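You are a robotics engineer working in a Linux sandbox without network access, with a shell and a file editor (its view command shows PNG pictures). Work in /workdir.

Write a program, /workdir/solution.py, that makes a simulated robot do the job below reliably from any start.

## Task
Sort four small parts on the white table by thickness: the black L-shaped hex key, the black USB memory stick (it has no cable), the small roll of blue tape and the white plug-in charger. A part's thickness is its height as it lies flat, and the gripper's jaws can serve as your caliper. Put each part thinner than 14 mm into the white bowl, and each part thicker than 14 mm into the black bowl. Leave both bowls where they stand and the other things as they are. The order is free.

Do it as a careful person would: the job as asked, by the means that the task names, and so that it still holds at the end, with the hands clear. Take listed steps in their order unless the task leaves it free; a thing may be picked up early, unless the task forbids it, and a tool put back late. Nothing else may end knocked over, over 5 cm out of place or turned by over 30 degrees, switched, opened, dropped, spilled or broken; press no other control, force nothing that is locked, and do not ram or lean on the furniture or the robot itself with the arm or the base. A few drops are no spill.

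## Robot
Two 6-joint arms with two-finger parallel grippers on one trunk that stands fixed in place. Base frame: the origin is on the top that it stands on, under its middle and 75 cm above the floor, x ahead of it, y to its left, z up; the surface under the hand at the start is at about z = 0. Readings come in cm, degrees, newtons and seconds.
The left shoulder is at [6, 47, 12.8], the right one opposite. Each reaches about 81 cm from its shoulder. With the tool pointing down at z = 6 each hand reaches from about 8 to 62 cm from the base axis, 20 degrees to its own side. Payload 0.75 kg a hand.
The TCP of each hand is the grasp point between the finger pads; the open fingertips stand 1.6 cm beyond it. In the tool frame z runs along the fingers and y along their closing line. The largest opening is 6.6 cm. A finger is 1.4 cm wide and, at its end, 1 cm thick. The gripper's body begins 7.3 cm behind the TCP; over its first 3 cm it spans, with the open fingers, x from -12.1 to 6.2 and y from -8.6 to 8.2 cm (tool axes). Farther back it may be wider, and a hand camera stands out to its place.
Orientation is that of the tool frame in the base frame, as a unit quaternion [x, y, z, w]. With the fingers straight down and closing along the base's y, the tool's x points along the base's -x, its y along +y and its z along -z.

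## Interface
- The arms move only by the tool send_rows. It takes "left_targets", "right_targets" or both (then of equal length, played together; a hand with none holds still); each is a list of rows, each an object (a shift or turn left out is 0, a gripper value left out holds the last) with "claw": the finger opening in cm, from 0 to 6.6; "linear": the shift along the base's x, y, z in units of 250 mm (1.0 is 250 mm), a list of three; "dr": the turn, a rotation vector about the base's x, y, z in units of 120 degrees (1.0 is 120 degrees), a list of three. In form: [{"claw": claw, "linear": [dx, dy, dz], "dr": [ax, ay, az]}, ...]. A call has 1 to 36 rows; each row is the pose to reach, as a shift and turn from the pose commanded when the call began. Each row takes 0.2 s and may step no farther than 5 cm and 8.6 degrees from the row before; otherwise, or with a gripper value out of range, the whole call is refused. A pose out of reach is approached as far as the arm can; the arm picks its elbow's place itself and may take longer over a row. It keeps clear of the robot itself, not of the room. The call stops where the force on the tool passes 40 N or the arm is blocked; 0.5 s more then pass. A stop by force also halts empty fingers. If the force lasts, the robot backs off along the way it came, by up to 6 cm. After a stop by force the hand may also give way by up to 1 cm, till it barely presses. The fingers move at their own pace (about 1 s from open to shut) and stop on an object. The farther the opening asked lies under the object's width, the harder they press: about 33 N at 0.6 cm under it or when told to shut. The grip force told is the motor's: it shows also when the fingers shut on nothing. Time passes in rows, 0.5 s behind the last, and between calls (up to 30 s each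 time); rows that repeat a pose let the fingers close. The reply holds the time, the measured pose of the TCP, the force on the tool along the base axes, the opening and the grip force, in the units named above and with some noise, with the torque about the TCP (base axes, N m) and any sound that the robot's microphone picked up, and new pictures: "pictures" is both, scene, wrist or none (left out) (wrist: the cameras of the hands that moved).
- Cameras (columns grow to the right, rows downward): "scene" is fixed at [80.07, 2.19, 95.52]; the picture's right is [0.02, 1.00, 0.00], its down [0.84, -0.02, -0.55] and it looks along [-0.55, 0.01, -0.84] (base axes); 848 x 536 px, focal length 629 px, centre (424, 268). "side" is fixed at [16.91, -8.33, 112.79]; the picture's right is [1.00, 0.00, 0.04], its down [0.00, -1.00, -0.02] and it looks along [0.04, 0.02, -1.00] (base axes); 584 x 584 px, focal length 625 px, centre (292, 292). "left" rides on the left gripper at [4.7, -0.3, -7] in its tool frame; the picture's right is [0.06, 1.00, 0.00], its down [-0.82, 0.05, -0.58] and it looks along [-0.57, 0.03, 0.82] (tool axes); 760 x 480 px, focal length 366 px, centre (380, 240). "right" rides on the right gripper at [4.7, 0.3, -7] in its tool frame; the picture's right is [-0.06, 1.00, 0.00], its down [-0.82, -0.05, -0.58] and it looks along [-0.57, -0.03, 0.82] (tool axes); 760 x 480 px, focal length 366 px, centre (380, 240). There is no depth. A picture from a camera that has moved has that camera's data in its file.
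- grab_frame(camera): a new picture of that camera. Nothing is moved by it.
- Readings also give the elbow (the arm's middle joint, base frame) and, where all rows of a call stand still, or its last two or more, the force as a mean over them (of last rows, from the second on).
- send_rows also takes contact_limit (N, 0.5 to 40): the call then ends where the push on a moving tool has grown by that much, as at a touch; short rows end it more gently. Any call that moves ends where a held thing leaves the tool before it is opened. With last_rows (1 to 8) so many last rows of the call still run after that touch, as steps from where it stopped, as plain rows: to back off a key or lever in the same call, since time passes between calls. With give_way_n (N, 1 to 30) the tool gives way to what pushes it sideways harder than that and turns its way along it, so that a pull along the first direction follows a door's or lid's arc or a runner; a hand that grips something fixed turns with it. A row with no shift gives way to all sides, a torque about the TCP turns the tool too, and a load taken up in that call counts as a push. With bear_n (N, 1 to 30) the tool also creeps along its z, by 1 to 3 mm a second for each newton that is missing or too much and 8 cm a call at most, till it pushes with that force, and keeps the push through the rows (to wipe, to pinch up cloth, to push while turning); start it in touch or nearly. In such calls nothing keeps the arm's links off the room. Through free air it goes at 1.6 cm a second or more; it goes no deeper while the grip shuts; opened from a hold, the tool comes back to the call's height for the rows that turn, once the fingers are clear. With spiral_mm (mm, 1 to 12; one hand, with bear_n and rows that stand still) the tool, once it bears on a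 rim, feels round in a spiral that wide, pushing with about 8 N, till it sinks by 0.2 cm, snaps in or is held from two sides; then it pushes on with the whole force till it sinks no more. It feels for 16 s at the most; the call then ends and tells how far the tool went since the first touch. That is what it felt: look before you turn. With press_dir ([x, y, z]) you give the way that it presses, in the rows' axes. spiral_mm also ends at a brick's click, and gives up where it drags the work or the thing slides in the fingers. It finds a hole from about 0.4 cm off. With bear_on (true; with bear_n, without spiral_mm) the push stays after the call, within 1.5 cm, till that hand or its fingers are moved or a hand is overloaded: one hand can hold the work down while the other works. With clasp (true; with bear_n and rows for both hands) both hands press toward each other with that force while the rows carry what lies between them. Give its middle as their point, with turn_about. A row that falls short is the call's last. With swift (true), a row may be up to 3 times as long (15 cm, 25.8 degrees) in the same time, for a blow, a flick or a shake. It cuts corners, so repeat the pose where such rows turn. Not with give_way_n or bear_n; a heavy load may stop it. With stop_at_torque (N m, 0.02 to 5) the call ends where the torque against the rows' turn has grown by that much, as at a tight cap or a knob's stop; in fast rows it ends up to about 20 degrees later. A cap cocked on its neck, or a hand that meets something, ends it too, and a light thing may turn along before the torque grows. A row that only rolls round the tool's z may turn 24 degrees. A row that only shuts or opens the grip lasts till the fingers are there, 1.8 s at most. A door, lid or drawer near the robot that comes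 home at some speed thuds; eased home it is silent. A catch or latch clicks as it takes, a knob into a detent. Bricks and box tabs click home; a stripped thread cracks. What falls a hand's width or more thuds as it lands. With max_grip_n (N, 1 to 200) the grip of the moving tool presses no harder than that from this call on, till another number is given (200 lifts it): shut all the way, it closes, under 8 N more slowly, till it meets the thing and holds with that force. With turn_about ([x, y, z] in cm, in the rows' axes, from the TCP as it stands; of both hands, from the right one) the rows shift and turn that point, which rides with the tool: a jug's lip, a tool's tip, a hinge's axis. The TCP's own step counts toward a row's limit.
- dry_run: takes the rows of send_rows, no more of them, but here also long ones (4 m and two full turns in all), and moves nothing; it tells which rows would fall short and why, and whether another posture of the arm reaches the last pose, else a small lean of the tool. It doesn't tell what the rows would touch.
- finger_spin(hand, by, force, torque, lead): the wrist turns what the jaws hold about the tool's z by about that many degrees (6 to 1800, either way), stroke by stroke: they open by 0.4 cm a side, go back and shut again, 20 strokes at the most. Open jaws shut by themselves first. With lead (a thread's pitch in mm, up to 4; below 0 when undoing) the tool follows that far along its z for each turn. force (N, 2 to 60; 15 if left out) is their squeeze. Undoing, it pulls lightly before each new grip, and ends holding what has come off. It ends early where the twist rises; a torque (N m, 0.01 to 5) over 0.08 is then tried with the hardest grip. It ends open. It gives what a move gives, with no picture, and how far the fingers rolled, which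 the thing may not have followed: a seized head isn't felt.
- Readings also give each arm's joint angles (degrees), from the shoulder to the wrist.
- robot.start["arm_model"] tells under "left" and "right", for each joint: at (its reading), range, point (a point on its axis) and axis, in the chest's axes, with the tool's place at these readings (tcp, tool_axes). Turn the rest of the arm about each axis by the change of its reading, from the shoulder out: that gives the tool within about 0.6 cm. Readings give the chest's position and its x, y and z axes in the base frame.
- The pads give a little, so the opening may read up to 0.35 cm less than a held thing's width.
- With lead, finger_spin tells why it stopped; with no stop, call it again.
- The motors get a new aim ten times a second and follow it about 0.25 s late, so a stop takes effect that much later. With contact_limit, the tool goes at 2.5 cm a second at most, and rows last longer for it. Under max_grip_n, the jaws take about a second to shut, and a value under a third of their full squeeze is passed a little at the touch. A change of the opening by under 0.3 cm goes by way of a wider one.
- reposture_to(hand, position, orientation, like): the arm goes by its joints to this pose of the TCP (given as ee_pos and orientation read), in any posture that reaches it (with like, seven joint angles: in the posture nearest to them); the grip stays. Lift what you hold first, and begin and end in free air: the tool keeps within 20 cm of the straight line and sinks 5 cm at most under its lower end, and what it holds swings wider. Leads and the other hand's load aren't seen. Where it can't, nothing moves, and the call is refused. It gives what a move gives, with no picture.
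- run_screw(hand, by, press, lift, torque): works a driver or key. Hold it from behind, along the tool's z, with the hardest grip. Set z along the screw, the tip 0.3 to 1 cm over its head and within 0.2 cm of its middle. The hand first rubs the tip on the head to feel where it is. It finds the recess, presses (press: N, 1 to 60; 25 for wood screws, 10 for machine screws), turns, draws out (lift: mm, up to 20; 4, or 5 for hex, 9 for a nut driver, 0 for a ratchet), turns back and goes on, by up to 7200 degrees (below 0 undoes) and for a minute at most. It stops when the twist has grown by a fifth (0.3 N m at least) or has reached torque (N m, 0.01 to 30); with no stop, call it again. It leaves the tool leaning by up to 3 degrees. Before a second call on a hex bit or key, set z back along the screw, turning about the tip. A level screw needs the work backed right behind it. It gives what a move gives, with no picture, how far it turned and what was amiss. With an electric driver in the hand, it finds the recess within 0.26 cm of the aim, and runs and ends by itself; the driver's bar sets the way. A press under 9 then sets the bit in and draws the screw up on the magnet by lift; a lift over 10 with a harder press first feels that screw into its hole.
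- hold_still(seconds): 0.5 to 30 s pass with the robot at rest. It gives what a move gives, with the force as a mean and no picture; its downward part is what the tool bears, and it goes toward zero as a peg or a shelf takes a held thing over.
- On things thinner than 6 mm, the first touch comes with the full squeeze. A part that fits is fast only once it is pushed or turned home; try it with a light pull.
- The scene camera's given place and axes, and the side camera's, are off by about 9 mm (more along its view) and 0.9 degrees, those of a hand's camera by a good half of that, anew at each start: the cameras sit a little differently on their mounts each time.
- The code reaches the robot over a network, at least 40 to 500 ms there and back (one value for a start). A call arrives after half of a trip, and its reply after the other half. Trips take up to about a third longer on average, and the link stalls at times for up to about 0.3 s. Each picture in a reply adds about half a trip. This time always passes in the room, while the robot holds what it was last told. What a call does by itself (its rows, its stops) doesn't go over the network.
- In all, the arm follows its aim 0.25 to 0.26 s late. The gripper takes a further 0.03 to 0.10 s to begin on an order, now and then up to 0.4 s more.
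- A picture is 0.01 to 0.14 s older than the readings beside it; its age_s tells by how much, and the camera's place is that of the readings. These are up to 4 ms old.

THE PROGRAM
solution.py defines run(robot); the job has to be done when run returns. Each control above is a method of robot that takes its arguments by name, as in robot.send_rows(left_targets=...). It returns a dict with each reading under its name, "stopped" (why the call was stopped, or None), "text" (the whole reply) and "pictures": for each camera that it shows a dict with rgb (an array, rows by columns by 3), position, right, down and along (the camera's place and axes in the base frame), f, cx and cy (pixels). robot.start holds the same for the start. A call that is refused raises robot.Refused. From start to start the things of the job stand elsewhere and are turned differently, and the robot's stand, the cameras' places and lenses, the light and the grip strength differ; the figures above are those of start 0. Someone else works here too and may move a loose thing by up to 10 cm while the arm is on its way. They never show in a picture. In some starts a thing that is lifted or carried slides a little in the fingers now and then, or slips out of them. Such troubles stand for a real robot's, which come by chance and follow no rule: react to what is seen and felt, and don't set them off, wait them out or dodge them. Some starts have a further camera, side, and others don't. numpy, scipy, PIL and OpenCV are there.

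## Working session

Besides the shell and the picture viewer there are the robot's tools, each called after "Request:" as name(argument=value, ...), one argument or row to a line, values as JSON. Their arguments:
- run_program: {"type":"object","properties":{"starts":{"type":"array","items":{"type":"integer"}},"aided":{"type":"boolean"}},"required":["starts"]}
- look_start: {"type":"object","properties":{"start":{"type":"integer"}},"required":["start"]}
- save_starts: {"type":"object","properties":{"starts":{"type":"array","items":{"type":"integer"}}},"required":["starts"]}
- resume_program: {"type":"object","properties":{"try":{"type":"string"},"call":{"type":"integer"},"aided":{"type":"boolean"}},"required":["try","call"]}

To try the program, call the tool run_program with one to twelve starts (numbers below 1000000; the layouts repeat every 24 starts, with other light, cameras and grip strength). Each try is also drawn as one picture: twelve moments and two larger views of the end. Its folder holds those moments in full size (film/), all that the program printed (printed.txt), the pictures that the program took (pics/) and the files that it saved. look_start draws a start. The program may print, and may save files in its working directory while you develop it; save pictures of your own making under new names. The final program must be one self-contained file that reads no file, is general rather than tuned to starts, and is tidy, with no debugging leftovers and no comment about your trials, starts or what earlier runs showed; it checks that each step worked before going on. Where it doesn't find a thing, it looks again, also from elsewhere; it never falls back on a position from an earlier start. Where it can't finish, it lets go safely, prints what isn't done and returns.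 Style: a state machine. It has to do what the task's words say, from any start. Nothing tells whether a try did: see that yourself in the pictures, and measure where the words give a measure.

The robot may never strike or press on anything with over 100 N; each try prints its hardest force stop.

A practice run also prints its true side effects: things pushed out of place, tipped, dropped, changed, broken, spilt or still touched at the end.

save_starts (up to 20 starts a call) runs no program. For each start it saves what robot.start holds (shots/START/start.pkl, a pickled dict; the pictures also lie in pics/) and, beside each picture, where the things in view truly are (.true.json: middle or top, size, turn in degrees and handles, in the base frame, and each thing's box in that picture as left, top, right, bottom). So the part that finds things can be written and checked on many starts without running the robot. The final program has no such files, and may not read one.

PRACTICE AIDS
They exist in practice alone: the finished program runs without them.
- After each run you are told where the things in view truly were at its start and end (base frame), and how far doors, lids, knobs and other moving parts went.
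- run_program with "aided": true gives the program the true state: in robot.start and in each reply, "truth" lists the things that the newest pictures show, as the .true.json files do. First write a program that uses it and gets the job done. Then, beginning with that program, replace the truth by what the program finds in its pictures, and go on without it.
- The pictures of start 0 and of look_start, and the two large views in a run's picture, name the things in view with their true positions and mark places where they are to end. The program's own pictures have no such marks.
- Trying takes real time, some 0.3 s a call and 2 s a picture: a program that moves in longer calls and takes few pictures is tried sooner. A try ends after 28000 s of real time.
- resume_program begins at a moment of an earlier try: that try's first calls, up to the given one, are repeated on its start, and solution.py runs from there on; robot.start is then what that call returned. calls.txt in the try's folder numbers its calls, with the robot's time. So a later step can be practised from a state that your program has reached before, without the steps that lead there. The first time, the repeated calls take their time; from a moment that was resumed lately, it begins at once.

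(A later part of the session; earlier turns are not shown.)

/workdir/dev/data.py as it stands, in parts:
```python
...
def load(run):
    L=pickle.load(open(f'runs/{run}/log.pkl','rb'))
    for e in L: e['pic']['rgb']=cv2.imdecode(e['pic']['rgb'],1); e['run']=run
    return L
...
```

View /workdir/runs/039_start1011/film.png

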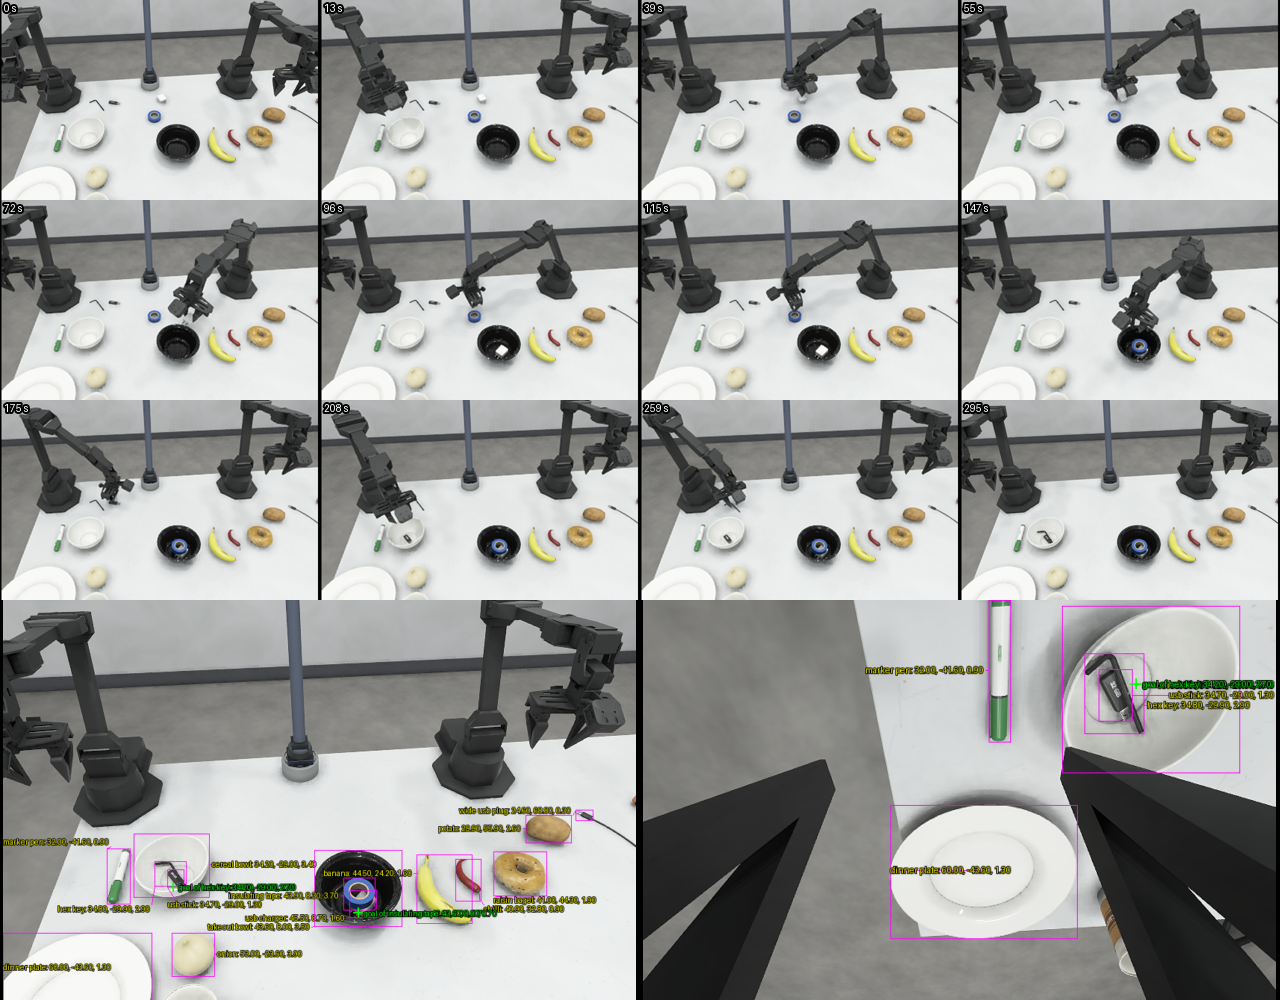

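Request:
run_program(
  starts=[1012,1013,1014,1015,1016,1017,1018,1019,1020,1021,1022,1023],
  aided=false,
)

```text
start 1012: the program ran to its end; ended at 341 s after 214 calls; force stops 0; side effects: none; picture: runs/040_start1012/film.png
truly, at the start (base frame, cm): usb stick middle [13.3, -18.6, 0.5], turned 100.0 degrees; cereal bowl middle [31.2, -25.8, 3.4], turned 87.0 degrees; usb charger middle [14.0, 0.4, 1.2], turned 137.0 degrees; takeout bowl middle [43.6, -2.1, 3.5], turned 99.0 degrees; insulating tape middle [18.6, -8.9, 1.0], turned 69.0 degrees; hex key middle [11.8, -35.1, 0.3], turned 14.0 degrees; potato middle [29.9, 50.9, 2.6], turned 70.0 degrees; raisin bagel middle [41.0, 39.3, 1.9]; wide usb plug middle [24.6, 63.8, 0.3], turned -140.0 degrees; marker pen middle [27.2, -43.0, 0.9], turned 0.0 degrees; chilli middle [40.9, 27.8, 0.9], turned 0.0 degrees; onion middle [48.2, -25.0, 3.9], turned 10.0 degrees; banana middle [44.5, 19.2, 1.6]
truly, at the end (base frame, cm): usb stick middle [31.2, -25.7, 1.3], turned 39.0 degrees; cereal bowl middle [31.2, -25.8, 3.4], turned 87.0 degrees; usb charger middle [43.5, -1.4, 1.6], turned 51.0 degrees; takeout bowl middle [43.6, -2.1, 3.5], turned 99.0 degrees; insulating tape middle [43.5, -2.5, 3.8], turned 52.0 degrees; hex key middle [32.0, -24.7, 2.8], turned -42.0 degrees; potato middle [29.9, 50.9, 2.6], turned 70.0 degrees; marker pen middle [27.2, -43.0, 0.9], turned 0.0 degrees; raisin bagel middle [41.0, 39.3, 1.9]; wide usb plug middle [24.6, 63.8, 0.3], turned -140.0 degrees; chilli middle [40.9, 27.8, 0.9], turned 0.0 degrees; dinner plate middle [55.2, -45.0, 1.3], turned 0.0 degrees; onion middle [48.2, -25.0, 3.9], turned 10.0 degrees; banana middle [44.5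, 19.2, 1.6]; cross screwdriver middle [31.0, 81.0, 1.5], turned 8.0 degrees; long usb cable middle [53.8, 72.0, 0.2]
charger: 24 mm thick, for the black bowl
tape: 19 mm thick, for the black bowl
USB stick: 9 mm thick, for the white bowl
hex key: 4 mm thick, for the white bowl
all four parts are sorted

start 1013: the program ran to its end; ended at 260 s after 221 calls; force stops 0; side effects: none; picture: runs/040_start1013/film.png
truly, at the start (base frame, cm): usb stick middle [18.5, -14.9, 0.5], turned -95.0 degrees; cereal bowl middle [30.8, -14.0, 3.4], turned 0.0 degrees; usb charger middle [9.1, 7.9, 1.2], turned -40.0 degrees; takeout bowl middle [39.0, 8.7, 3.5], turned -151.0 degrees; insulating tape middle [9.6, -5.1, 1.0], turned 85.0 degrees; hex key middle [17.0, -32.0, 0.3], turned -167.0 degrees; potato middle [29.9, 55.9, 2.6], turned 70.0 degrees; raisin bagel middle [41.0, 44.3, 1.9]; marker pen middle [24.8, -38.0, 0.9], turned 0.0 degrees; onion middle [45.8, -20.0, 3.9], turned 10.0 degrees; chilli middle [40.9, 32.8, 0.9], turned 0.0 degrees; wide usb plug middle [24.6, 68.8, 0.3], turned -140.0 degrees; banana middle [44.5, 24.2, 1.6]; dinner plate middle [52.8, -40.0, 1.3], turned 0.0 degrees; paper cup middle [59.8, -18.0, 5.6], turned 0.0 degrees
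truly, at the end (base frame, cm): usb stick middle [31.0, -14.5, 1.3], turned -128.0 degrees; cereal bowl middle [30.8, -14.0, 3.4], turned 0.0 degrees; usb charger middle [39.8, 8.2, 1.6], turned -48.0 degrees; takeout bowl middle [39.0, 8.7, 3.5], turned -151.0 degrees; insulating tape middle [39.4, 8.8, 3.8], turned 108.0 degrees; hex key middle [31.9, -14.6, 2.8], turned -123.0 degrees; potato middle [29.9, 55.9, 2.6], turned 70.0 degrees; raisin bagel middle [41.0, 44.3, 1.9]; marker pen middle [24.8, -38.0, 0.9], turned 0.0 degrees; chilli middle [40.9, 32.8, 0.9], turned 0.0 degrees; dinner plate middle [52.8, -40.0, 1.3], turned 0.0 degrees; banana middle [44.5, 24.2, 1.6]; onion middle [45.8, -20.0, 3.9], turned 10.0 degrees
charger: 24 mm thick, for the black bowl
tape: 19 mm thick, for the black bowl
USB stick: 9 mm thick, for the white bowl
hex key: 4 mm thick, for the white bowl
all four parts are sorted

start 1014: the program ran to its end; ended at 260 s after 223 calls; force stops 0; side effects: none; picture: runs/040_start1014/film.png
truly, at the start (base frame, cm): usb stick middle [22.4, -8.5, 0.5], turned -151.0 degrees; cereal bowl middle [40.8, -18.5, 3.4], turned 0.0 degrees; usb charger middle [18.0, 15.3, 1.2], turned 169.0 degrees; takeout bowl middle [52.0, 8.6, 3.5], turned -20.0 degrees; insulating tape middle [31.9, -0.2, 1.0], turned 118.0 degrees; hex key middle [13.6, -18.2, 0.3], turned 11.0 degrees; banana middle [44.5, 24.2, 1.6]; marker pen middle [35.1, -38.0, 0.9], turned 0.0 degrees; onion middle [56.1, -20.0, 3.9], turned 10.0 degrees; chilli middle [40.9, 32.8, 0.9], turned 0.0 degrees; raisin bagel middle [41.0, 44.3, 1.9]; paper cup middle [70.1, -18.0, 5.6], turned 0.0 degrees
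truly, at the end (base frame, cm): usb stick middle [40.1, -18.4, 1.3], turned -133.0 degrees; cereal bowl middle [40.8, -18.5, 3.4], turned 0.0 degrees; usb charger middle [50.7, 10.3, 1.6], turned 145.0 degrees; takeout bowl middle [51.9, 8.8, 3.5], turned -22.0 degrees; insulating tape middle [51.2, 9.6, 3.8], turned 158.0 degrees; hex key middle [41.3, -20.4, 3.1], turned 38.0 degrees; potato middle [29.9, 55.9, 2.6], turned 70.0 degrees; raisin bagel middle [41.0, 44.3, 1.9]; marker pen middle [35.1, -38.0, 0.9], turned 0.0 degrees; chilli middle [40.9, 32.8, 0.9], turned 0.0 degrees; wide usb plug middle [24.6, 68.8, 0.3], turned -140.0 degrees; banana middle [44.5, 24.2, 1.6]; dinner plate middle [63.1, -40.0, 1.3], turned 0.0 degrees
charger: 22 mm thick, for the black bowl
tape: 18 mm thick, for the black bowl
USB stick: 9 mm thick, for the white bowl
hex key: 5 mm thick, for the white bowl
all four parts are sorted

start 1015: the program ran to its end; ended at 280 s after 238 calls; force stops 0; side effects: none; picture: runs/040_start1015/film.png
truly, at the start (base frame, cm): usb stick middle [9.9, -2.5, 0.5], turned 90.0 degrees; cereal bowl middle [28.3, -15.4, 3.4], turned 96.0 degrees; usb charger middle [22.6, 16.3, 1.2], turned -11.0 degrees; takeout bowl middle [39.1, 7.4, 3.5], turned -81.0 degrees; insulating tape middle [16.9, 3.9, 1.0], turned -75.0 degrees; hex key middle [15.5, -21.3, 0.3], turned 72.0 degrees; banana middle [44.5, 24.2, 1.6]; onion middle [49.3, -20.0, 3.9], turned 10.0 degrees; marker pen middle [28.3, -38.0, 0.9], turned 0.0 degrees; chilli middle [40.9, 32.8, 0.9], turned 0.0 degrees; paper cup middle [63.3, -18.0, 5.6], turned 0.0 degrees; raisin bagel middle [41.0, 44.3, 1.9]; dinner plate middle [56.3, -40.0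, 1.3], turned 0.0 degrees
truly, at the end (base frame, cm): usb stick middle [28.5, -15.3, 1.3], turned 62.0 degrees; cereal bowl middle [28.3, -15.4, 3.4], turned 96.0 degrees; usb charger middle [38.0, 9.0, 1.6], turned 127.0 degrees; takeout bowl middle [39.1, 7.4, 3.5], turned -81.0 degrees; insulating tape middle [38.9, 10.4, 3.4], turned -58.0 degrees; hex key middle [27.9, -14.8, 2.6], turned 42.0 degrees; potato middle [29.9, 55.9, 2.6], turned 70.0 degrees; marker pen middle [28.3, -38.0, 0.9], turned 0.0 degrees; raisin bagel middle [41.0, 44.3, 1.9]; chilli middle [40.9, 32.8, 0.9], turned 0.0 degrees; wide usb plug middle [24.6, 68.8, 0.3], turned -140.0 degrees; dinner plate middle [56.3, -40.0, 1.3], turned 0.0 degrees; banana middle [44.5, 24.2, 1.6]; onion middle [49.3, -20.0, 3.9], turned 10.0 degrees
approach: the charger is no longer in sight
charger: 24 mm thick, for the black bowl
tape: 19 mm thick, for the black bowl
USB stick: 8 mm thick, for the white bowl
hex key: 5 mm thick, for the white bowl
all four parts are sorted

start 1016: the program ran to its end; ended at 268 s after 221 calls; force stops 0; side effects: none; picture: runs/040_start1016/film.png
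truly, at the start (base frame, cm): usb stick middle [12.3, -14.6, 0.5], turned -167.0 degrees; cereal bowl middle [37.8, -15.2, 3.4], turned -178.0 degrees; usb charger middle [21.2, 6.3, 1.2], turned -76.0 degrees; takeout bowl middle [38.8, 8.6, 3.5], turned 2.0 degrees; insulating tape middle [12.2, -6.3, 1.0], turned -10.0 degrees; hex key middle [25.8, -35.1, 0.3], turned 169.0 degrees; marker pen middle [32.0, -41.5, 0.9], turned 0.0 degrees; banana middle [44.5, 24.2, 1.6]; onion middle [53.0, -23.5, 3.9], turned 10.0 degrees; chilli middle [40.9, 32.8, 0.9], turned 0.0 degrees; dinner plate middle [60.0, -43.5, 1.3], turned 0.0 degrees
truly, at the end (base frame, cm): usb stick middle [37.3, -15.3, 1.3], turned -132.0 degrees; cereal bowl middle [37.8, -15.2, 3.4], turned -178.0 degrees; usb charger middle [39.8, 8.2, 1.6], turned -50.0 degrees; takeout bowl middle [38.8, 8.6, 3.5], turned 2.0 degrees; insulating tape middle [39.7, 9.5, 3.8], turned -6.0 degrees; hex key middle [38.4, -15.3, 2.7], turned -129.0 degrees; marker pen middle [32.0, -41.5, 0.9], turned 0.0 degrees; potato middle [29.9, 55.9, 2.6], turned 70.0 degrees; raisin bagel middle [41.0, 44.3, 1.9]; chilli middle [40.9, 32.8, 0.9], turned 0.0 degrees; banana middle [44.5, 24.2, 1.6]; dinner plate middle [60.0, -43.5, 1.3], turned 0.0 degrees; onion middle [53.0, -23.5, 3.9], turned 10.0 degrees
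charger: 23 mm thick, for the black bowl
tape: 19 mm thick, for the black bowl
USB stick: 8 mm thick, for the white bowl
hex key: 5 mm thick, for the white bowl
all four parts are sorted

start 1017: the program ran to its end; ended at 269 s after 224 calls; force stops 0; side effects: none; picture: runs/040_start1017/film.png
truly, at the start (base frame, cm): usb stick middle [18.1, -25.0, 0.5], turned -77.0 degrees; cereal bowl middle [38.1, -17.1, 3.4], turned 85.0 degrees; usb charger middle [19.8, 4.8, 1.2], turned -162.0 degrees; takeout bowl middle [39.2, 8.4, 3.5], turned -72.0 degrees; insulating tape middle [17.0, -2.4, 1.0], turned 177.0 degrees; hex key middle [26.9, -33.9, 0.3], turned -153.0 degrees; potato middle [29.9, 55.9, 2.6], turned 70.0 degrees; raisin bagel middle [41.0, 44.3, 1.9]; marker pen middle [32.0, -42.5, 0.9], turned 0.0 degrees; chilli middle [40.9, 32.8, 0.9], turned 0.0 degrees; onion middle [53.0, -24.5, 3.9], turned 10.0 degrees; banana middle [44.5, 24.2, 1.6]
truly, at the end (base frame, cm): usb stick middle [37.5, -17.1, 1.3], turned -131.0 degrees; cereal bowl middle [38.1, -17.1, 3.4], turned 85.0 degrees; usb charger middle [40.7, 8.5, 1.6], turned -55.0 degrees; takeout bowl middle [39.5, 8.7, 3.5], turned -72.0 degrees; insulating tape middle [40.4, 11.5, 3.1], turned -173.0 degrees; hex key middle [39.7, -17.2, 3.1], turned -108.0 degrees; potato middle [29.9, 55.9, 2.6], turned 70.0 degrees; marker pen middle [32.0, -42.5, 0.9], turned 0.0 degrees; raisin bagel middle [41.0, 44.3, 1.9]; chilli middle [40.9, 32.8, 0.9], turned 0.0 degrees; banana middle [44.5, 24.2, 1.6]; dinner plate middle [60.0, -44.5, 1.3], turned 0.0 degrees; onion middle [53.0, -24.5, 3.9], turned 10.0 degrees
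charger: 24 mm thick, for the black bowl
tape: 19 mm thick, for the black bowl
USB stick: 8 mm thick, for the white bowl
hex key: 5 mm thick, for the white bowl
all four parts are sorted

start 1018: the program ran to its end; ended at 331 s after 252 calls; force stops 0; side effects: none; picture: runs/040_start1018/film.png
truly, at the start (base frame, cm): usb stick middle [6.5, -17.2, 0.5], turned 46.0 degrees; cereal bowl middle [26.3, -28.5, 3.4], turned 87.0 degrees; usb charger middle [8.4, 6.7, 1.2], turned 103.0 degrees; takeout bowl middle [44.6, 2.4, 3.5], turned 22.0 degrees; insulating tape middle [14.1, -5.8, 1.0], turned -98.0 degrees; hex key middle [6.0, -29.2, 0.3], turned 141.0 degrees; potato middle [29.9, 50.9, 2.6], turned 70.0 degrees; marker pen middle [28.6, -43.0, 0.9], turned 0.0 degrees; raisin bagel middle [41.0, 39.3, 1.9]; wide usb plug middle [24.6, 63.8, 0.3], turned -140.0 degrees; chilli middle [40.9, 27.8, 0.9], turned 0.0 degrees; onion middle [49.6, -25.0, 3.9], turned 10.0 degrees; dinner plate middle [56.6, -45.0, 1.3], turned 0.0 degrees; banana middle [44.5, 19.2, 1.6]; cross screwdriver middle [31.0, 81.0, 1.5], turned 8.0 degrees
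truly, at the end (base frame, cm): usb stick middle [27.0, -28.7, 1.3], turned 43.0 degrees; cereal bowl middle [26.3, -28.5, 3.4], turned 87.0 degrees; usb charger middle [43.5, 2.6, 1.6], turned 131.0 degrees; takeout bowl middle [44.4, 2.4, 3.5], turned 21.0 degrees; insulating tape middle [43.8, 2.6, 3.8], turned -77.0 degrees; hex key middle [26.7, -28.9, 2.9], turned 61.0 degrees; potato middle [29.9, 50.9, 2.6], turned 70.0 degrees; marker pen middle [28.6, -43.0, 0.9], turned 0.0 degrees; raisin bagel middle [41.0, 39.3, 1.9]; wide usb plug middle [24.6, 63.8, 0.3], turned -140.0 degrees; chilli middle [40.9, 27.8, 0.9], turned 0.0 degrees; dinner plate middle [56.6, -45.0, 1.3], turned 0.0 degrees; onion middle [49.6, -25.0, 3.9], turned 10.0 degrees; banana middle [44.5, 19.2, 1.6]; cross screwdriver middle [31.0, 81.0, 1.5], turned 8.0 degrees; long usb cable middle [53.8, 72.0, 0.2]
feel_top: the charger is no longer in sight
charger: 24 mm thick, for the black bowl
tape: 18 mm thick, for the black bowl
USB stick: 9 mm thick, for the white bowl
hex key: 5 mm thick, for the white bowl
all four parts are sorted

start 1019: the program ran to its end; ended at 294 s after 219 calls; force stops 0; side effects: none; picture: runs/040_start1019/film.png
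truly, at the start (base frame, cm): usb stick middle [12.4, -9.3, 0.5], turned -11.0 degrees; cereal bowl middle [40.8, -14.0, 3.4], turned 0.0 degrees; usb charger middle [22.7, 16.7, 1.2], turned 133.0 degrees; takeout bowl middle [53.9, 10.5, 3.5], turned 178.0 degrees; insulating tape middle [14.0, 0.2, 1.0], turned -4.0 degrees; hex key middle [16.6, -18.2, 0.3], turned -1.0 degrees; banana middle [44.5, 24.2, 1.6]; chilli middle [40.9, 32.8, 0.9], turned 0.0 degrees; marker pen middle [34.8, -38.0, 0.9], turned 0.0 degrees; onion middle [55.8, -20.0, 3.9], turned 10.0 degrees; raisin bagel middle [41.0, 44.3, 1.9]
truly, at the end (base frame, cm): usb stick middle [41.4, -14.0, 1.3], turned 38.0 degrees; cereal bowl middle [40.8, -14.0, 3.4], turned 0.0 degrees; usb charger middle [52.1, 10.7, 1.6], turned 141.0 degrees; takeout bowl middle [53.7, 10.3, 3.5], turned 176.0 degrees; insulating tape middle [53.2, 10.0, 3.8], turned 29.0 degrees; hex key middle [40.2, -14.2, 2.6], turned 37.0 degrees; potato middle [29.9, 55.9, 2.6], turned 70.0 degrees; raisin bagel middle [41.0, 44.3, 1.9]; marker pen middle [34.8, -38.0, 0.9], turned 0.0 degrees; chilli middle [40.9, 32.8, 0.9], turned 0.0 degrees; banana middle [44.5, 24.2, 1.6]; dinner plate middle [62.8, -40.0, 1.3], turned 0.0 degrees; onion middle [55.8, -20.0, 3.9], turned 10.0 degrees
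truly, parts that move: clamp release lever turns from 0 (shut) to 20 (open) degrees: -0 at the start, -0 to -0 on the way, -0 at the end
charger: 24 mm thick, for the black bowl
tape: 19 mm thick, for the black bowl
USB stick: 9 mm thick, for the white bowl
hex key: 5 mm thick, for the white bowl
all four parts are sorted

start 1020: the program ran to its end; ended at 278 s after 217 calls; force stops 0; side effects: none; picture: runs/040_start1020/film.png
truly, at the start (base frame, cm): usb stick middle [22.2, -12.9, 0.5], turned -62.0 degrees; cereal bowl middle [44.0, -15.2, 3.4], turned -3.0 degrees; usb charger middle [22.6, 10.5, 1.2], turned 15.0 degrees; takeout bowl middle [47.3, 10.2, 3.5], turned -165.0 degrees; insulating tape middle [27.0, -0.2, 1.0], turned -1.0 degrees; hex key middle [35.4, -29.5, 0.3], turned 111.0 degrees; banana middle [44.5, 24.2, 1.6]; marker pen middle [37.8, -38.0, 0.9], turned 0.0 degrees; chilli middle [40.9, 32.8, 0.9], turned 0.0 degrees; onion middle [58.8, -20.0, 3.9], turned 10.0 degrees; raisin bagel middle [41.0, 44.3, 1.9]
truly, at the end (base frame, cm): usb stick middle [43.4, -15.1, 1.3], turned -142.0 degrees; cereal bowl middle [44.0, -15.2, 3.4], turned -3.0 degrees; usb charger middle [48.0, 8.9, 1.6], turned -43.0 degrees; takeout bowl middle [47.3, 10.1, 3.5], turned -166.0 degrees; insulating tape middle [46.8, 9.4, 3.8], turned 20.0 degrees; hex key middle [43.3, -14.9, 2.6], turned 42.0 degrees; potato middle [29.9, 55.9, 2.6], turned 70.0 degrees; raisin bagel middle [41.0, 44.3, 1.9]; marker pen middle [37.8, -38.0, 0.9], turned 0.0 degrees; chilli middle [40.9, 32.8, 0.9], turned 0.0 degrees; banana middle [44.5, 24.2, 1.6]
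charger: 24 mm thick, for the black bowl
tape: 19 mm thick, for the black bowl
USB stick: 9 mm thick, for the white bowl
hex key: 5 mm thick, for the white bowl
all four parts are sorted

start 1021: the program ran to its end; ended at 330 s after 246 calls; force stops 0; side effects: none; picture: runs/040_start1021/film.png
truly, at the start (base frame, cm): usb stick middle [18.4, -19.4, 0.5], turned -44.0 degrees; cereal bowl middle [35.5, -19.9, 3.4], turned 108.0 degrees; usb charger middle [23.1, 4.2, 1.2], turned 113.0 degrees; takeout bowl middle [40.0, 9.5, 3.5], turned 14.0 degrees; insulating tape middle [15.7, -5.4, 1.0], turned 84.0 degrees; hex key middle [12.9, -30.2, 0.3], turned 72.0 degrees; potato middle [29.9, 55.9, 2.6], turned 70.0 degrees; raisin bagel middle [41.0, 44.3, 1.9]; marker pen middle [32.0, -41.8, 0.9], turned 0.0 degrees; chilli middle [40.9, 32.8, 0.9], turned 0.0 degrees; wide usb plug middle [24.6, 68.8, 0.3], turned -140.0 degrees; onion middle [53.0, -23.8, 3.9], turned 10.0 degrees; banana middle [44.5, 24.2, 1.6]
truly, at the end (base frame, cm): usb stick middle [35.0, -20.0, 1.3], turned -137.0 degrees; cereal bowl middle [35.5, -19.9, 3.4], turned 108.0 degrees; usb charger middle [39.5, 9.9, 1.6], turned 134.0 degrees; takeout bowl middle [40.0, 9.5, 3.5], turned 14.0 degrees; insulating tape middle [39.4, 9.6, 3.8], turned 102.0 degrees; hex key middle [36.4, -20.5, 3.0], turned 51.0 degrees; marker pen middle [32.0, -41.8, 0.9], turned 0.0 degrees; potato middle [29.9, 55.9, 2.6], turned 70.0 degrees; raisin bagel middle [41.0, 44.3, 1.9]; chilli middle [40.9, 32.8, 0.9], turned 0.0 degrees; wide usb plug middle [24.6, 68.8, 0.3], turned -140.0 degrees; banana middle [44.5, 24.2, 1.6]; dinner plate middle [60.0,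 -43.8, 1.3], turned 0.0 degrees; onion middle [53.0, -23.8, 3.9], turned 10.0 degrees
charger: 24 mm thick, for the black bowl
tape: 19 mm thick, for the black bowl
USB stick: 9 mm thick, for the white bowl
hex key: 5 mm thick, for the white bowl
seize: the hex key slipped out
recover: a move ended early: stopped in row 2 (right hand): the held thing left the tool; the commanded pose is now the measured one
all four parts are sorted

start 1022: the program ran to its end; ended at 287 s after 227 calls; force stops 0; side effects: none; picture: runs/040_start1022/film.png
truly, at the start (base frame, cm): usb stick middle [20.6, -22.1, 0.5], turned 57.0 degrees; cereal bowl middle [33.2, -24.0, 3.4], turned 0.0 degrees; usb charger middle [11.9, 5.5, 1.2], turned -138.0 degrees; takeout bowl middle [40.9, -2.1, 3.5], turned -29.0 degrees; insulating tape middle [9.1, -7.5, 1.0], turned 11.0 degrees; hex key middle [13.6, -35.7, 0.3], turned 11.0 degrees; potato middle [29.9, 45.9, 2.6], turned 70.0 degrees; raisin bagel middle [41.0, 34.3, 1.9]; marker pen middle [27.2, -48.0, 0.9], turned 0.0 degrees; wide usb plug middle [24.6, 58.8, 0.3], turned -140.0 degrees; onion middle [48.2, -30.0, 3.9], turned 10.0 degrees; chilli middle [40.9, 22.8, 0.9], turned 0.0 degrees; long usb cable middle [53.8, 67.0, 0.2]; cross screwdriver middle [31.0, 76.0, 1.5], turned 8.0 degrees; dinner plate middle [55.2, -50.0, 1.3], turned 0.0 degrees; tape wad middle [64.5, 65.8, 0.4], turned -30.0 degrees
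truly, at the end (base frame, cm): usb stick middle [33.6, -23.9, 1.3], turned 39.0 degrees; cereal bowl middle [33.2, -24.0, 3.4], turned 0.0 degrees; usb charger middle [41.0, -2.4, 1.6], turned -132.0 degrees; takeout bowl middle [40.9, -2.1, 3.5], turned -29.0 degrees; insulating tape middle [41.6, -1.7, 3.8], turned -50.0 degrees; hex key middle [33.3, -25.0, 3.0], turned -138.0 degrees; potato middle [29.9, 45.9, 2.6], turned 70.0 degrees; marker pen middle [27.2, -48.0, 0.9], turned 0.0 degrees; wide usb plug middle [24.6, 58.8, 0.3], turned -140.0 degrees; raisin bagel middle [41.0, 34.3, 1.9]; onion middle [48.2, -30.0, 3.9], turned 10.0 degrees; dinner plate middle [55.2, -50.0, 1.3], turned 0.0 degrees; chilli middle [40.9, 22.8, 0.9], turned 0.0 degrees; cross screwdriver middle [31.0, 76.0, 1.5], turned 8.0 degrees; long usb cable middle [53.8, 67.0, 0.2]; paper cup middle [62.2, -28.0, 5.6], turned 0.0 degrees
charger: 24 mm thick, for the black bowl
tape: 18 mm thick, for the black bowl
USB stick: 9 mm thick, for the white bowl
hex key: 5 mm thick, for the white bowl
all four parts are sorted

start 1023: the program ran to its end; ended at 312 s after 225 calls; force stops 0; side effects: none; picture: runs/040_start1023/film.png
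truly, at the start (base frame, cm): usb stick middle [9.3, -11.8, 0.5], turned 120.0 degrees; cereal bowl middle [32.6, -14.0, 3.4], turned 0.0 degrees; usb charger middle [8.9, 20.0, 1.2], turned -94.0 degrees; takeout bowl middle [32.4, 8.4, 3.5], turned 45.0 degrees; insulating tape middle [10.7, 0.9, 1.0], turned -14.0 degrees; hex key middle [19.7, -17.7, 0.3], turned -121.0 degrees; onion middle [47.6, -20.0, 3.9], turned 10.0 degrees; banana middle [44.5, 24.2, 1.6]; marker pen middle [26.6, -38.0, 0.9], turned 0.0 degrees; paper cup middle [61.6, -18.0, 5.6], turned 0.0 degrees; chilli middle [40.9, 32.8, 0.9], turned 0.0 degrees; dinner plate middle [54.6, -40.0, 1.3], turned 0.0 degrees; raisin bagel middle [41.0, 44.3, 1.9]
truly, at the end (base frame, cm): usb stick middle [30.2, -13.7, 1.3], turned -71.0 degrees; cereal bowl middle [30.6, -13.4, 3.4], turned 7.0 degrees; usb charger middle [32.7, 7.4, 1.6], turned -59.0 degrees; takeout bowl middle [32.4, 8.4, 3.5], turned 45.0 degrees; insulating tape middle [32.0, 8.6, 3.8], turned -41.0 degrees; hex key middle [31.6, -13.5, 2.6], turned -126.0 degrees; potato middle [29.9, 55.9, 2.6], turned 70.0 degrees; marker pen middle [26.6, -38.0, 0.9], turned 0.0 degrees; raisin bagel middle [41.0, 44.3, 1.9]; chilli middle [40.9, 32.8, 0.9], turned 0.0 degrees; wide usb plug middle [24.6, 68.8, 0.3], turned -140.0 degrees; dinner plate middle [54.6, -40.0, 1.3], turned 0.0 degrees; banana middle [44.5, 24.2, 1.6]; onion middle [47.6, -20.0, 3.9], turned 10.0 degrees
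charger: 24 mm thick, for the black bowl
tape: 18 mm thick, for the black bowl
USB stick: 9 mm thick, for the white bowl
hex key: 5 mm thick, for the white bowl
all four parts are sorted
```

```bash
cd /workdir && md5sum solution.py dev/final_a.py && wc -l solution.py && ls runs/040_start1023 runs/040_start1023/film && cat runs/040_start1023/printed.txt && wc -l runs/040_start1023/calls.txt
```

```text
9a33cc923a22767840d266b7f44412e9  solution.py
9a33cc923a22767840d266b7f44412e9  dev/final_a.py
1503 solution.py
runs/040_start1023:
calls.txt
film
film.png
pics
printed.txt
solution.py

runs/040_start1023/film:
00_0s.png
01_17s.png
02_45s.png
03_63s.png
04_82s.png
05_106s.png
06_126s.png
07_160s.png
08_189s.png
09_223s.png
10_279s.png
11_312s.png
charger: 24 mm thick, for the black bowl
tape: 18 mm thick, for the black bowl
USB stick: 9 mm thick, for the white bowl
hex key: 5 mm thick, for the white bowl
all four parts are sorted
225 runs/040_start1023/calls.txt
```

View /workdir/runs/040_start1023/film.png

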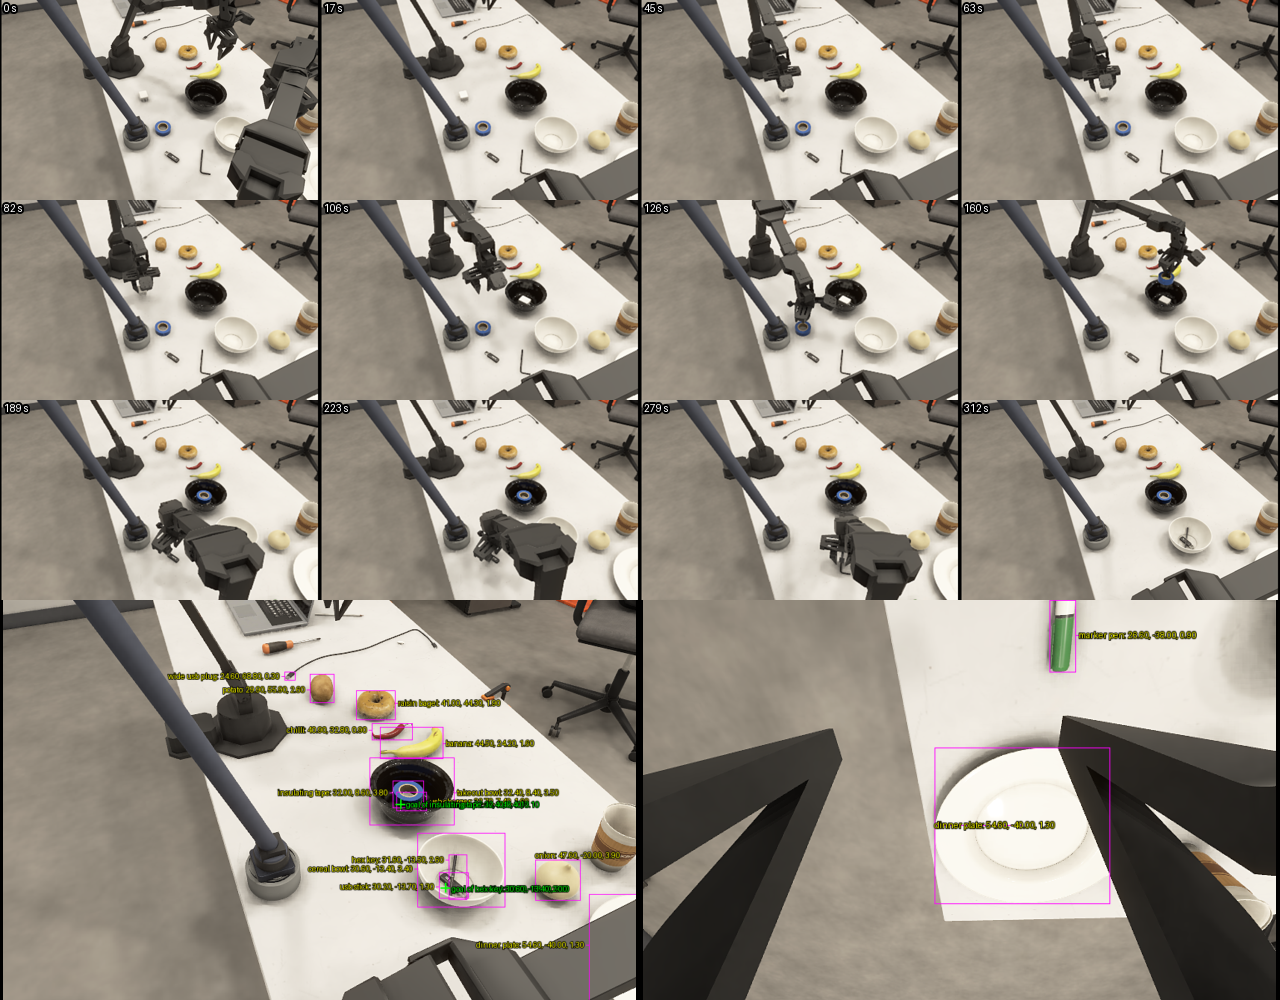

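```bash
cd /workdir && ls runs/040_start1023/pics | grep png | tr '\n' ' '; echo; sed -n 120,225p runs/040_start1023/calls.txt | cut -c1-220
```

```text
000_left.png 000_right.png 000_scene.png 000_side.png 002_left.png 005_right.png 007_scene.png 008_side.png 012_right.png 017_left.png 021_left.png 024_left.png 027_left.png 046_left.png 069_left.png 074_left.png 085_left.png 088_left.png 093_left.png 096_left.png 113_left.png 134_left.png 138_left.png 149_left.png 154_right.png 158_right.png 161_right.png 180_right.png 197_right.png 202_right.png 205_right.png 215_right.png 218_right.png 221_right.png 223_right.png 241_right.png 245_right.png 255_right.png 257_scene.png 258_side.png 
120 163.9 s send_rows
121 165.5 s send_rows
122 167.7 s send_rows
123 168.1 s dry_run
124 169.5 s send_rows
125 169.8 s grab_frame
126 173.9 s send_rows
127 174.2 s dry_run
128 179.0 s send_rows
129 179.3 s grab_frame
130 180.1 s dry_run
131 185.1 s send_rows
132 186.1 s send_rows
133 186.3 s grab_frame
134 189.0 s send_rows
135 189.2 s grab_frame
136 191.5 s send_rows
137 192.7 s send_rows
138 193.9 s send_rows
139 195.1 s send_rows
140 196.2 s send_rows
141 197.4 s send_rows
142 198.6 s send_rows
143 199.8 s send_rows
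144 201.0 s send_rows
145 202.2 s send_rows
146 203.3 s send_rows
147 204.6 s send_rows
148 205.7 s send_rows
149 206.9 s send_rows
150 208.9 s send_rows
151 210.7 s send_rows
152 211.0 s grab_frame
153 212.4 s send_rows
154 213.6 s send_rows
155 214.8 s send_rows
156 215.9 s send_rows
157 217.1 s send_rows
158 218.3 s send_rows
159 219.5 s send_rows
160 220.7 s send_rows
161 221.8 s send_rows
162 223.0 s send_rows
163 224.2 s send_rows
164 225.3 s send_rows
165 226.5 s send_rows
166 228.0 s send_rows
167 229.8 s send_rows
168 230.1 s grab_frame
169 230.8 s dry_run
170 232.6 s send_rows
171 237.4 s send_rows
172 237.7 s grab_frame
173 238.6 s dry_run
174 240.8 s send_rows
175 241.0 s grab_frame
176 241.6 s dry_run
177 244.2 s send_rows
178 246.6 s send_rows
179 247.9 s send_rows
180 250.3 s send_rows
181 252.7 s send_rows
182 253.1 s dry_run
183 254.4 s send_rows
184 254.7 s grab_frame
185 255.4 s dry_run
186 256.9 s send_rows
187 257.2 s grab_frame
188 258.8 s dry_run
189 260.6 s send_rows
190 260.9 s grab_frame
191 263.5 s send_rows
192 263.8 s grab_frame
193 265.3 s send_rows
194 266.5 s send_rows
195 267.7 s send_rows
196 268.9 s send_rows
197 270.1 s send_rows
198 271.3 s send_rows
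199 272.4 s send_rows
200 273.6 s send_rows
201 274.8 s send_rows
202 276.0 s send_rows
203 277.2 s send_rows
204 278.6 s send_rows
205 279.7 s send_rows
206 281.3 s send_rows
207 283.0 s send_rows
208 283.3 s grab_frame
209 284.0 s dry_run
210 285.8 s send_rows
211 288.2 s send_rows
212 288.4 s grab_frame
213 289.0 s dry_run
214 291.2 s send_rows
215 292.9 s send_rows
216 294.3 s send_rows
217 295.9 s send_rows
218 297.9 s send_rows
219 298.3 s dry_run
220 299.7 s send_rows
221 300.0 s grab_frame
222 304.1 s send_rows
223 304.4 s grab_frame
224 304.8 s grab_frame
225 311.6 s send_rows
```

```bash
cd /workdir && python3 - <<'E'
from PIL import Image, ImageDraw
import json
d='runs/040_start1023/pics/'
names=['012_right','154_right','202_right','205_right','215_right','218_right','221_right','223_right','241_right','245_right','255_right']
W,H=506,320
im=Image.new('RGB',(W*3,H*4))
for i,n in enumerate(names):
    p=Image.open(d+n+'.png').convert('RGB').resize((W,H))
    ImageDraw.Draw(p).text((4,4),n,fill=(255,0,0))
    im.paste(p,((i%3)*W,(i//3)*H))
im.save('/tmp/m1023.png')
print(json.load(open(d+'215_right.json')))
E
```

```text
{'position': [22.32, -20.86, 22.71], 'right': [-0.8077, 0.5896, 0.005], 'down': [0.493, 0.6707, 0.5542], 'along': [0.3234, 0.45, -0.8323], 'f': 365.5, 'cx': 380.0, 'cy': 240.0, 'age_s': 0.026}
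```

View /tmp/m1023.png

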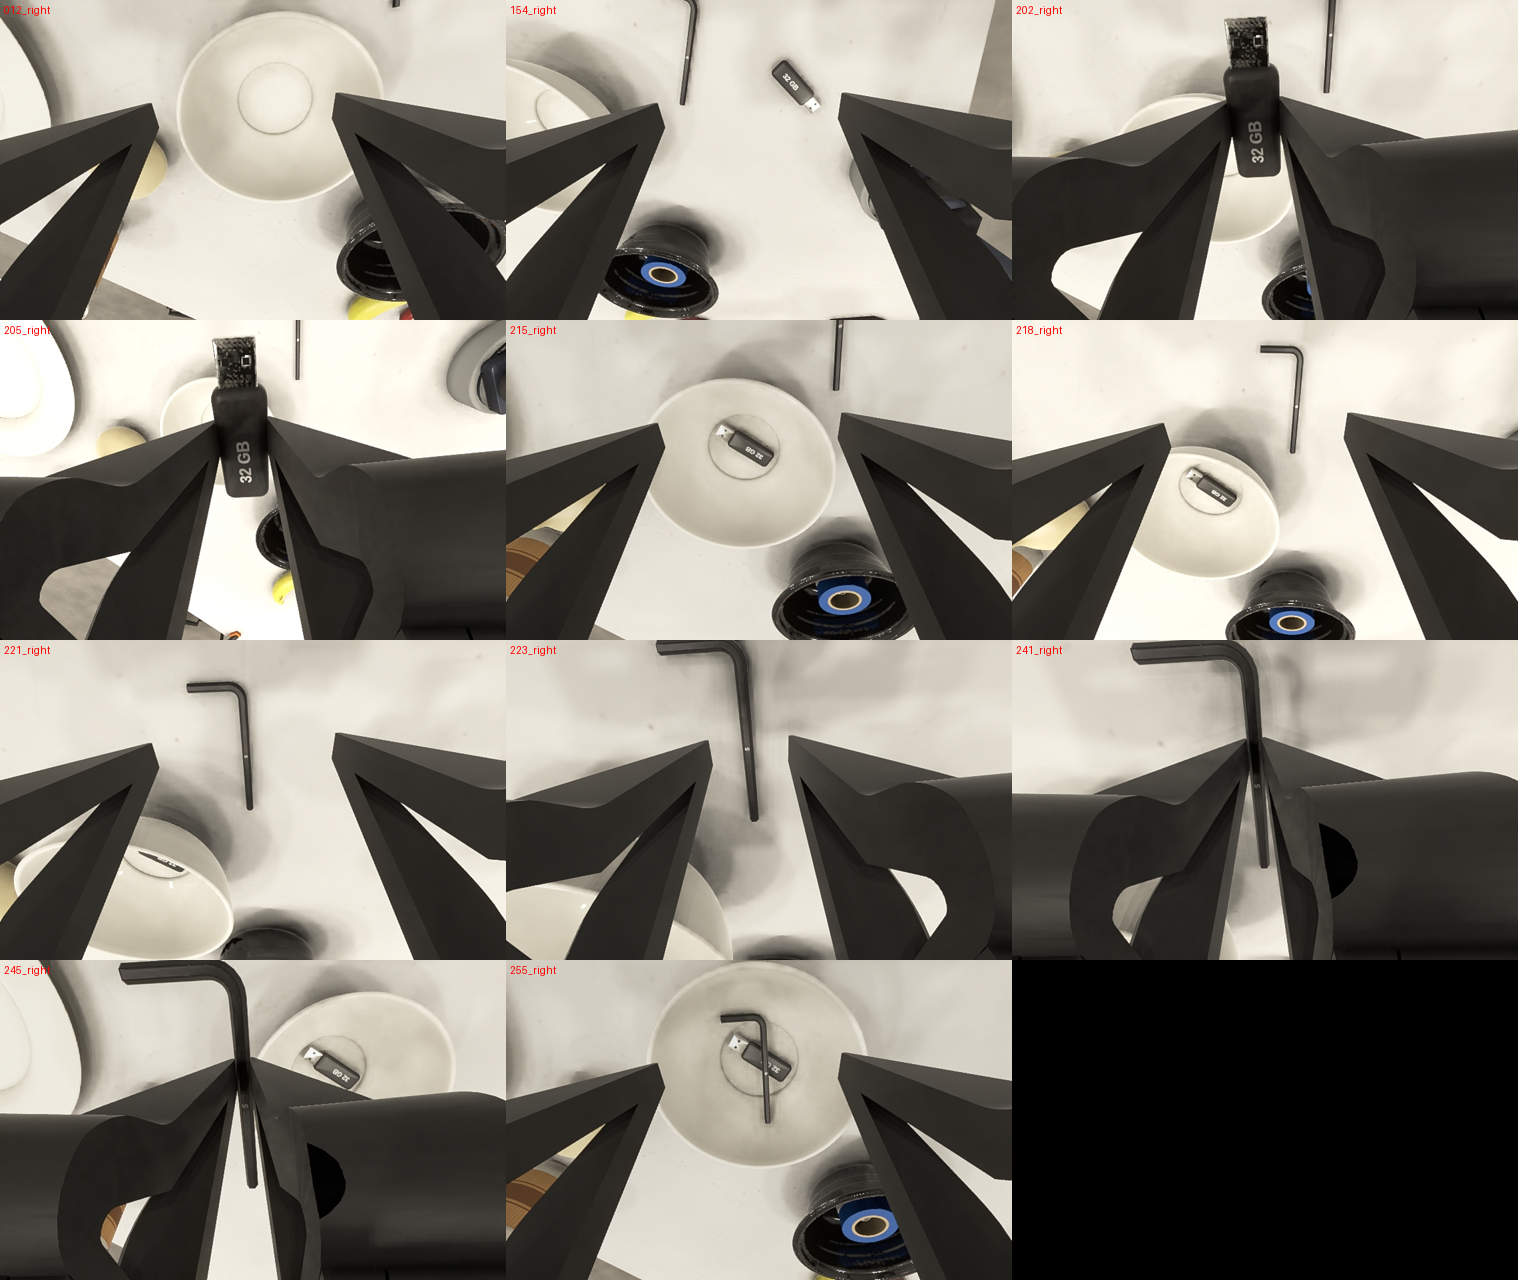

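```bash
cd /workdir && python3 - <<'E'
import json, numpy as np
from PIL import Image
d='runs/040_start1023/pics/'
pts={'012':(412,147),'215':(357,190.5),'218':(298.5,249),'245':(498,154.5),'255':(381,150)}
for n,(u,v) in pts.items():
    c=json.load(open(d+n+'_right.json'))
    r=np.array(c['along'])+np.array(c['right'])*(u-c['cx'])/c['f']+np.array(c['down'])*(v-c['cy'])/c['f']
    p=np.array(c['position']); t=(0.6-p[2])/r[2]
    print(n,(p+t*r).round(1),'cam',p)
f='runs/040_start1023/film/'
names=['07_160s','08_189s','09_223s','10_279s','11_312s']
ims=[Image.open(f+n+'.png').convert('RGB') for n in names]
print(ims[0].size)
w,h=ims[0].size
box=(int(w*.5),int(h*.4),int(w*.95),int(h*.9))
cw,ch=(box[2]-box[0]),(box[3]-box[1])
s=500/cw
out=Image.new('RGB',(1500,2*int(ch*s)))
for i,im in enumerate(ims):
    out.paste(im.crop(box).resize((500,int(ch*s))),((i%3)*500,(i//3)*int(ch*s)))
out.save('/tmp/f1023.png')
E
grep -n "def release\|def deliver\|def place\|def carry\|def drop\|def lower\|    def " solution.py | head -100
```

```text
012 [ 31.8 -13.6   0.6] cam [ 27.48 -21.46  23.32]
215 [ 29.8 -13.    0.6] cam [ 22.32 -20.86  22.71]
218 [ 29.6 -13.2   0.6] cam [ 16.73 -24.05  22.79]
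245 [ 29.1 -13.2   0.6] cam [ 29.56 -25.31  23.17]
255 [ 29.8 -13.    0.6] cam [ 25.14 -19.31  22.39]
(640, 400)
60:    def __post_init__(self):
67:    def read(place, quaternion):
74:    def point(self, in_tool):
77:    def shifted(self, by):
80:    def raised(self, by):
83:    def at_least(self, height):
87:    def slant(self):
91:    def backed(self, rise):
94:    def tip_height(self, gap):
122:    def distance(self, points):
141:    def distance(self, points):
186:    def __init__(self, robot, name):
195:    def pose(self):
199:    def gap(self):
203:    def force(self):
207:    def heading(self, place):
210:    def roll(self, pose):
213:    def stretch(self, pose):
216:    def eased(self, pose):
223:    def between(self, a, b, step):
225:        def polar(pose):
242:    def path(self, waypoints, step=4.0):
246:    def rows(self, poses, gap):
253:    def send(self, poses, gap=None, **options):
268:    def move(self, *waypoints, gap=None, step=4.0):
272:    def nudge(self, target, gap=None):
279:    def set_gap(self, gap):
282:    def touch(self, target):
313:    def ease_off(self, step):
321:    def wipe(self, shift):
327:    def can_reach(self, waypoints, gap):
359:    def __init__(self, picture, body, hand=None, gap=MAX_GAP, mount=(0, 0, 0), bowls=()):
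392:    def project(self, points):
396:    def sees(self, pixels):
399:    def would_see(self, hand, points):
403:    def hides(self, look, points, margin=0.0):
408:    def share(self, channel, points):
414:    def clutter(self, points):
419:    def cover_fingers(self):
427:    def cover(self, points):
434:    def plan(self, image, corner, size, height, scale):
449:    def contrast(view, offsets, width):
507:    def height(self):
511:    def radius(self):
515:    def is_bowl(self):
626:    def point(self, own):
630:    def outline(self):
634:    def rating(self):
638:    def merit(self):
642:    def plain(self):
659:    def across(outline):
800:    def outside(self, place):
803:    def wall(self, place):
824:    def drags(self):
828:    def rise(self):
832:    def depth(self, sighting):
836:    def pose(self, sighting, height):
847:    def __init__(self, robot):
861:    def bowls(self):
866:    def cruise(self):
870:    def bowls_near(self, place, reach):
873:    def is_wedged(self, sighting):
877:    def blindness(self, pose, points):
882:    def rim_in_view(self, pose, place, bowl):
887:    def room(self, poses, gap):
891:    def tightness(self, poses, gap):
894:    def crowding(self, poses, gap):
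899:    def route(self, arm, goal, shun=None):
901:        def via(x, y):
905:        def trouble(poses):
911:        def cost(waypoints):
921:    def in_reach(self, arm, goal, gap):
928:    def travel(self, goal, gap=None, shun=None):
939:    def park(self):
942:    def use(self, arm):
947:    def picture(self, camera):
950:    def look(self):
957:    def calibrate(self):
964:    def overlook(self):
971:    def leads(self, name, least=0.45):
973:        def support(lead):
985:    def arm_cost(self, arm, bowl):
990:    def look_at(self, place, height, bowl, shun=None):
1016:    def sight(self, name, place, reach, expected):
1023:    def spot(self, name, place, height, bowl, lenient=False):
1037:    def likely_places(self, name):
1046:    def find(self, name, bowl):
1066:    def find_past_load(self, bowl, shun):
1077:    def note_bowls(self, part):
1084:    def follow(self, part, reach):
1101:    def vantage(self, pose, gap):
1109:    def grasp_cost(self, grasp, sighting):
1125:    def ranked(self, grasps, sighting, bowl, failed):
1127:        def own_cost(grasp):
1141:    def plan_grasp(self, part, bowl, failed):
1158:    def space(self, part, spot):
1165:    def way_out(self, part):
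1167:        def merit(shift):
1175:    def plan_release(self, name, pile):
1221:    def __init__(self, robot):
```

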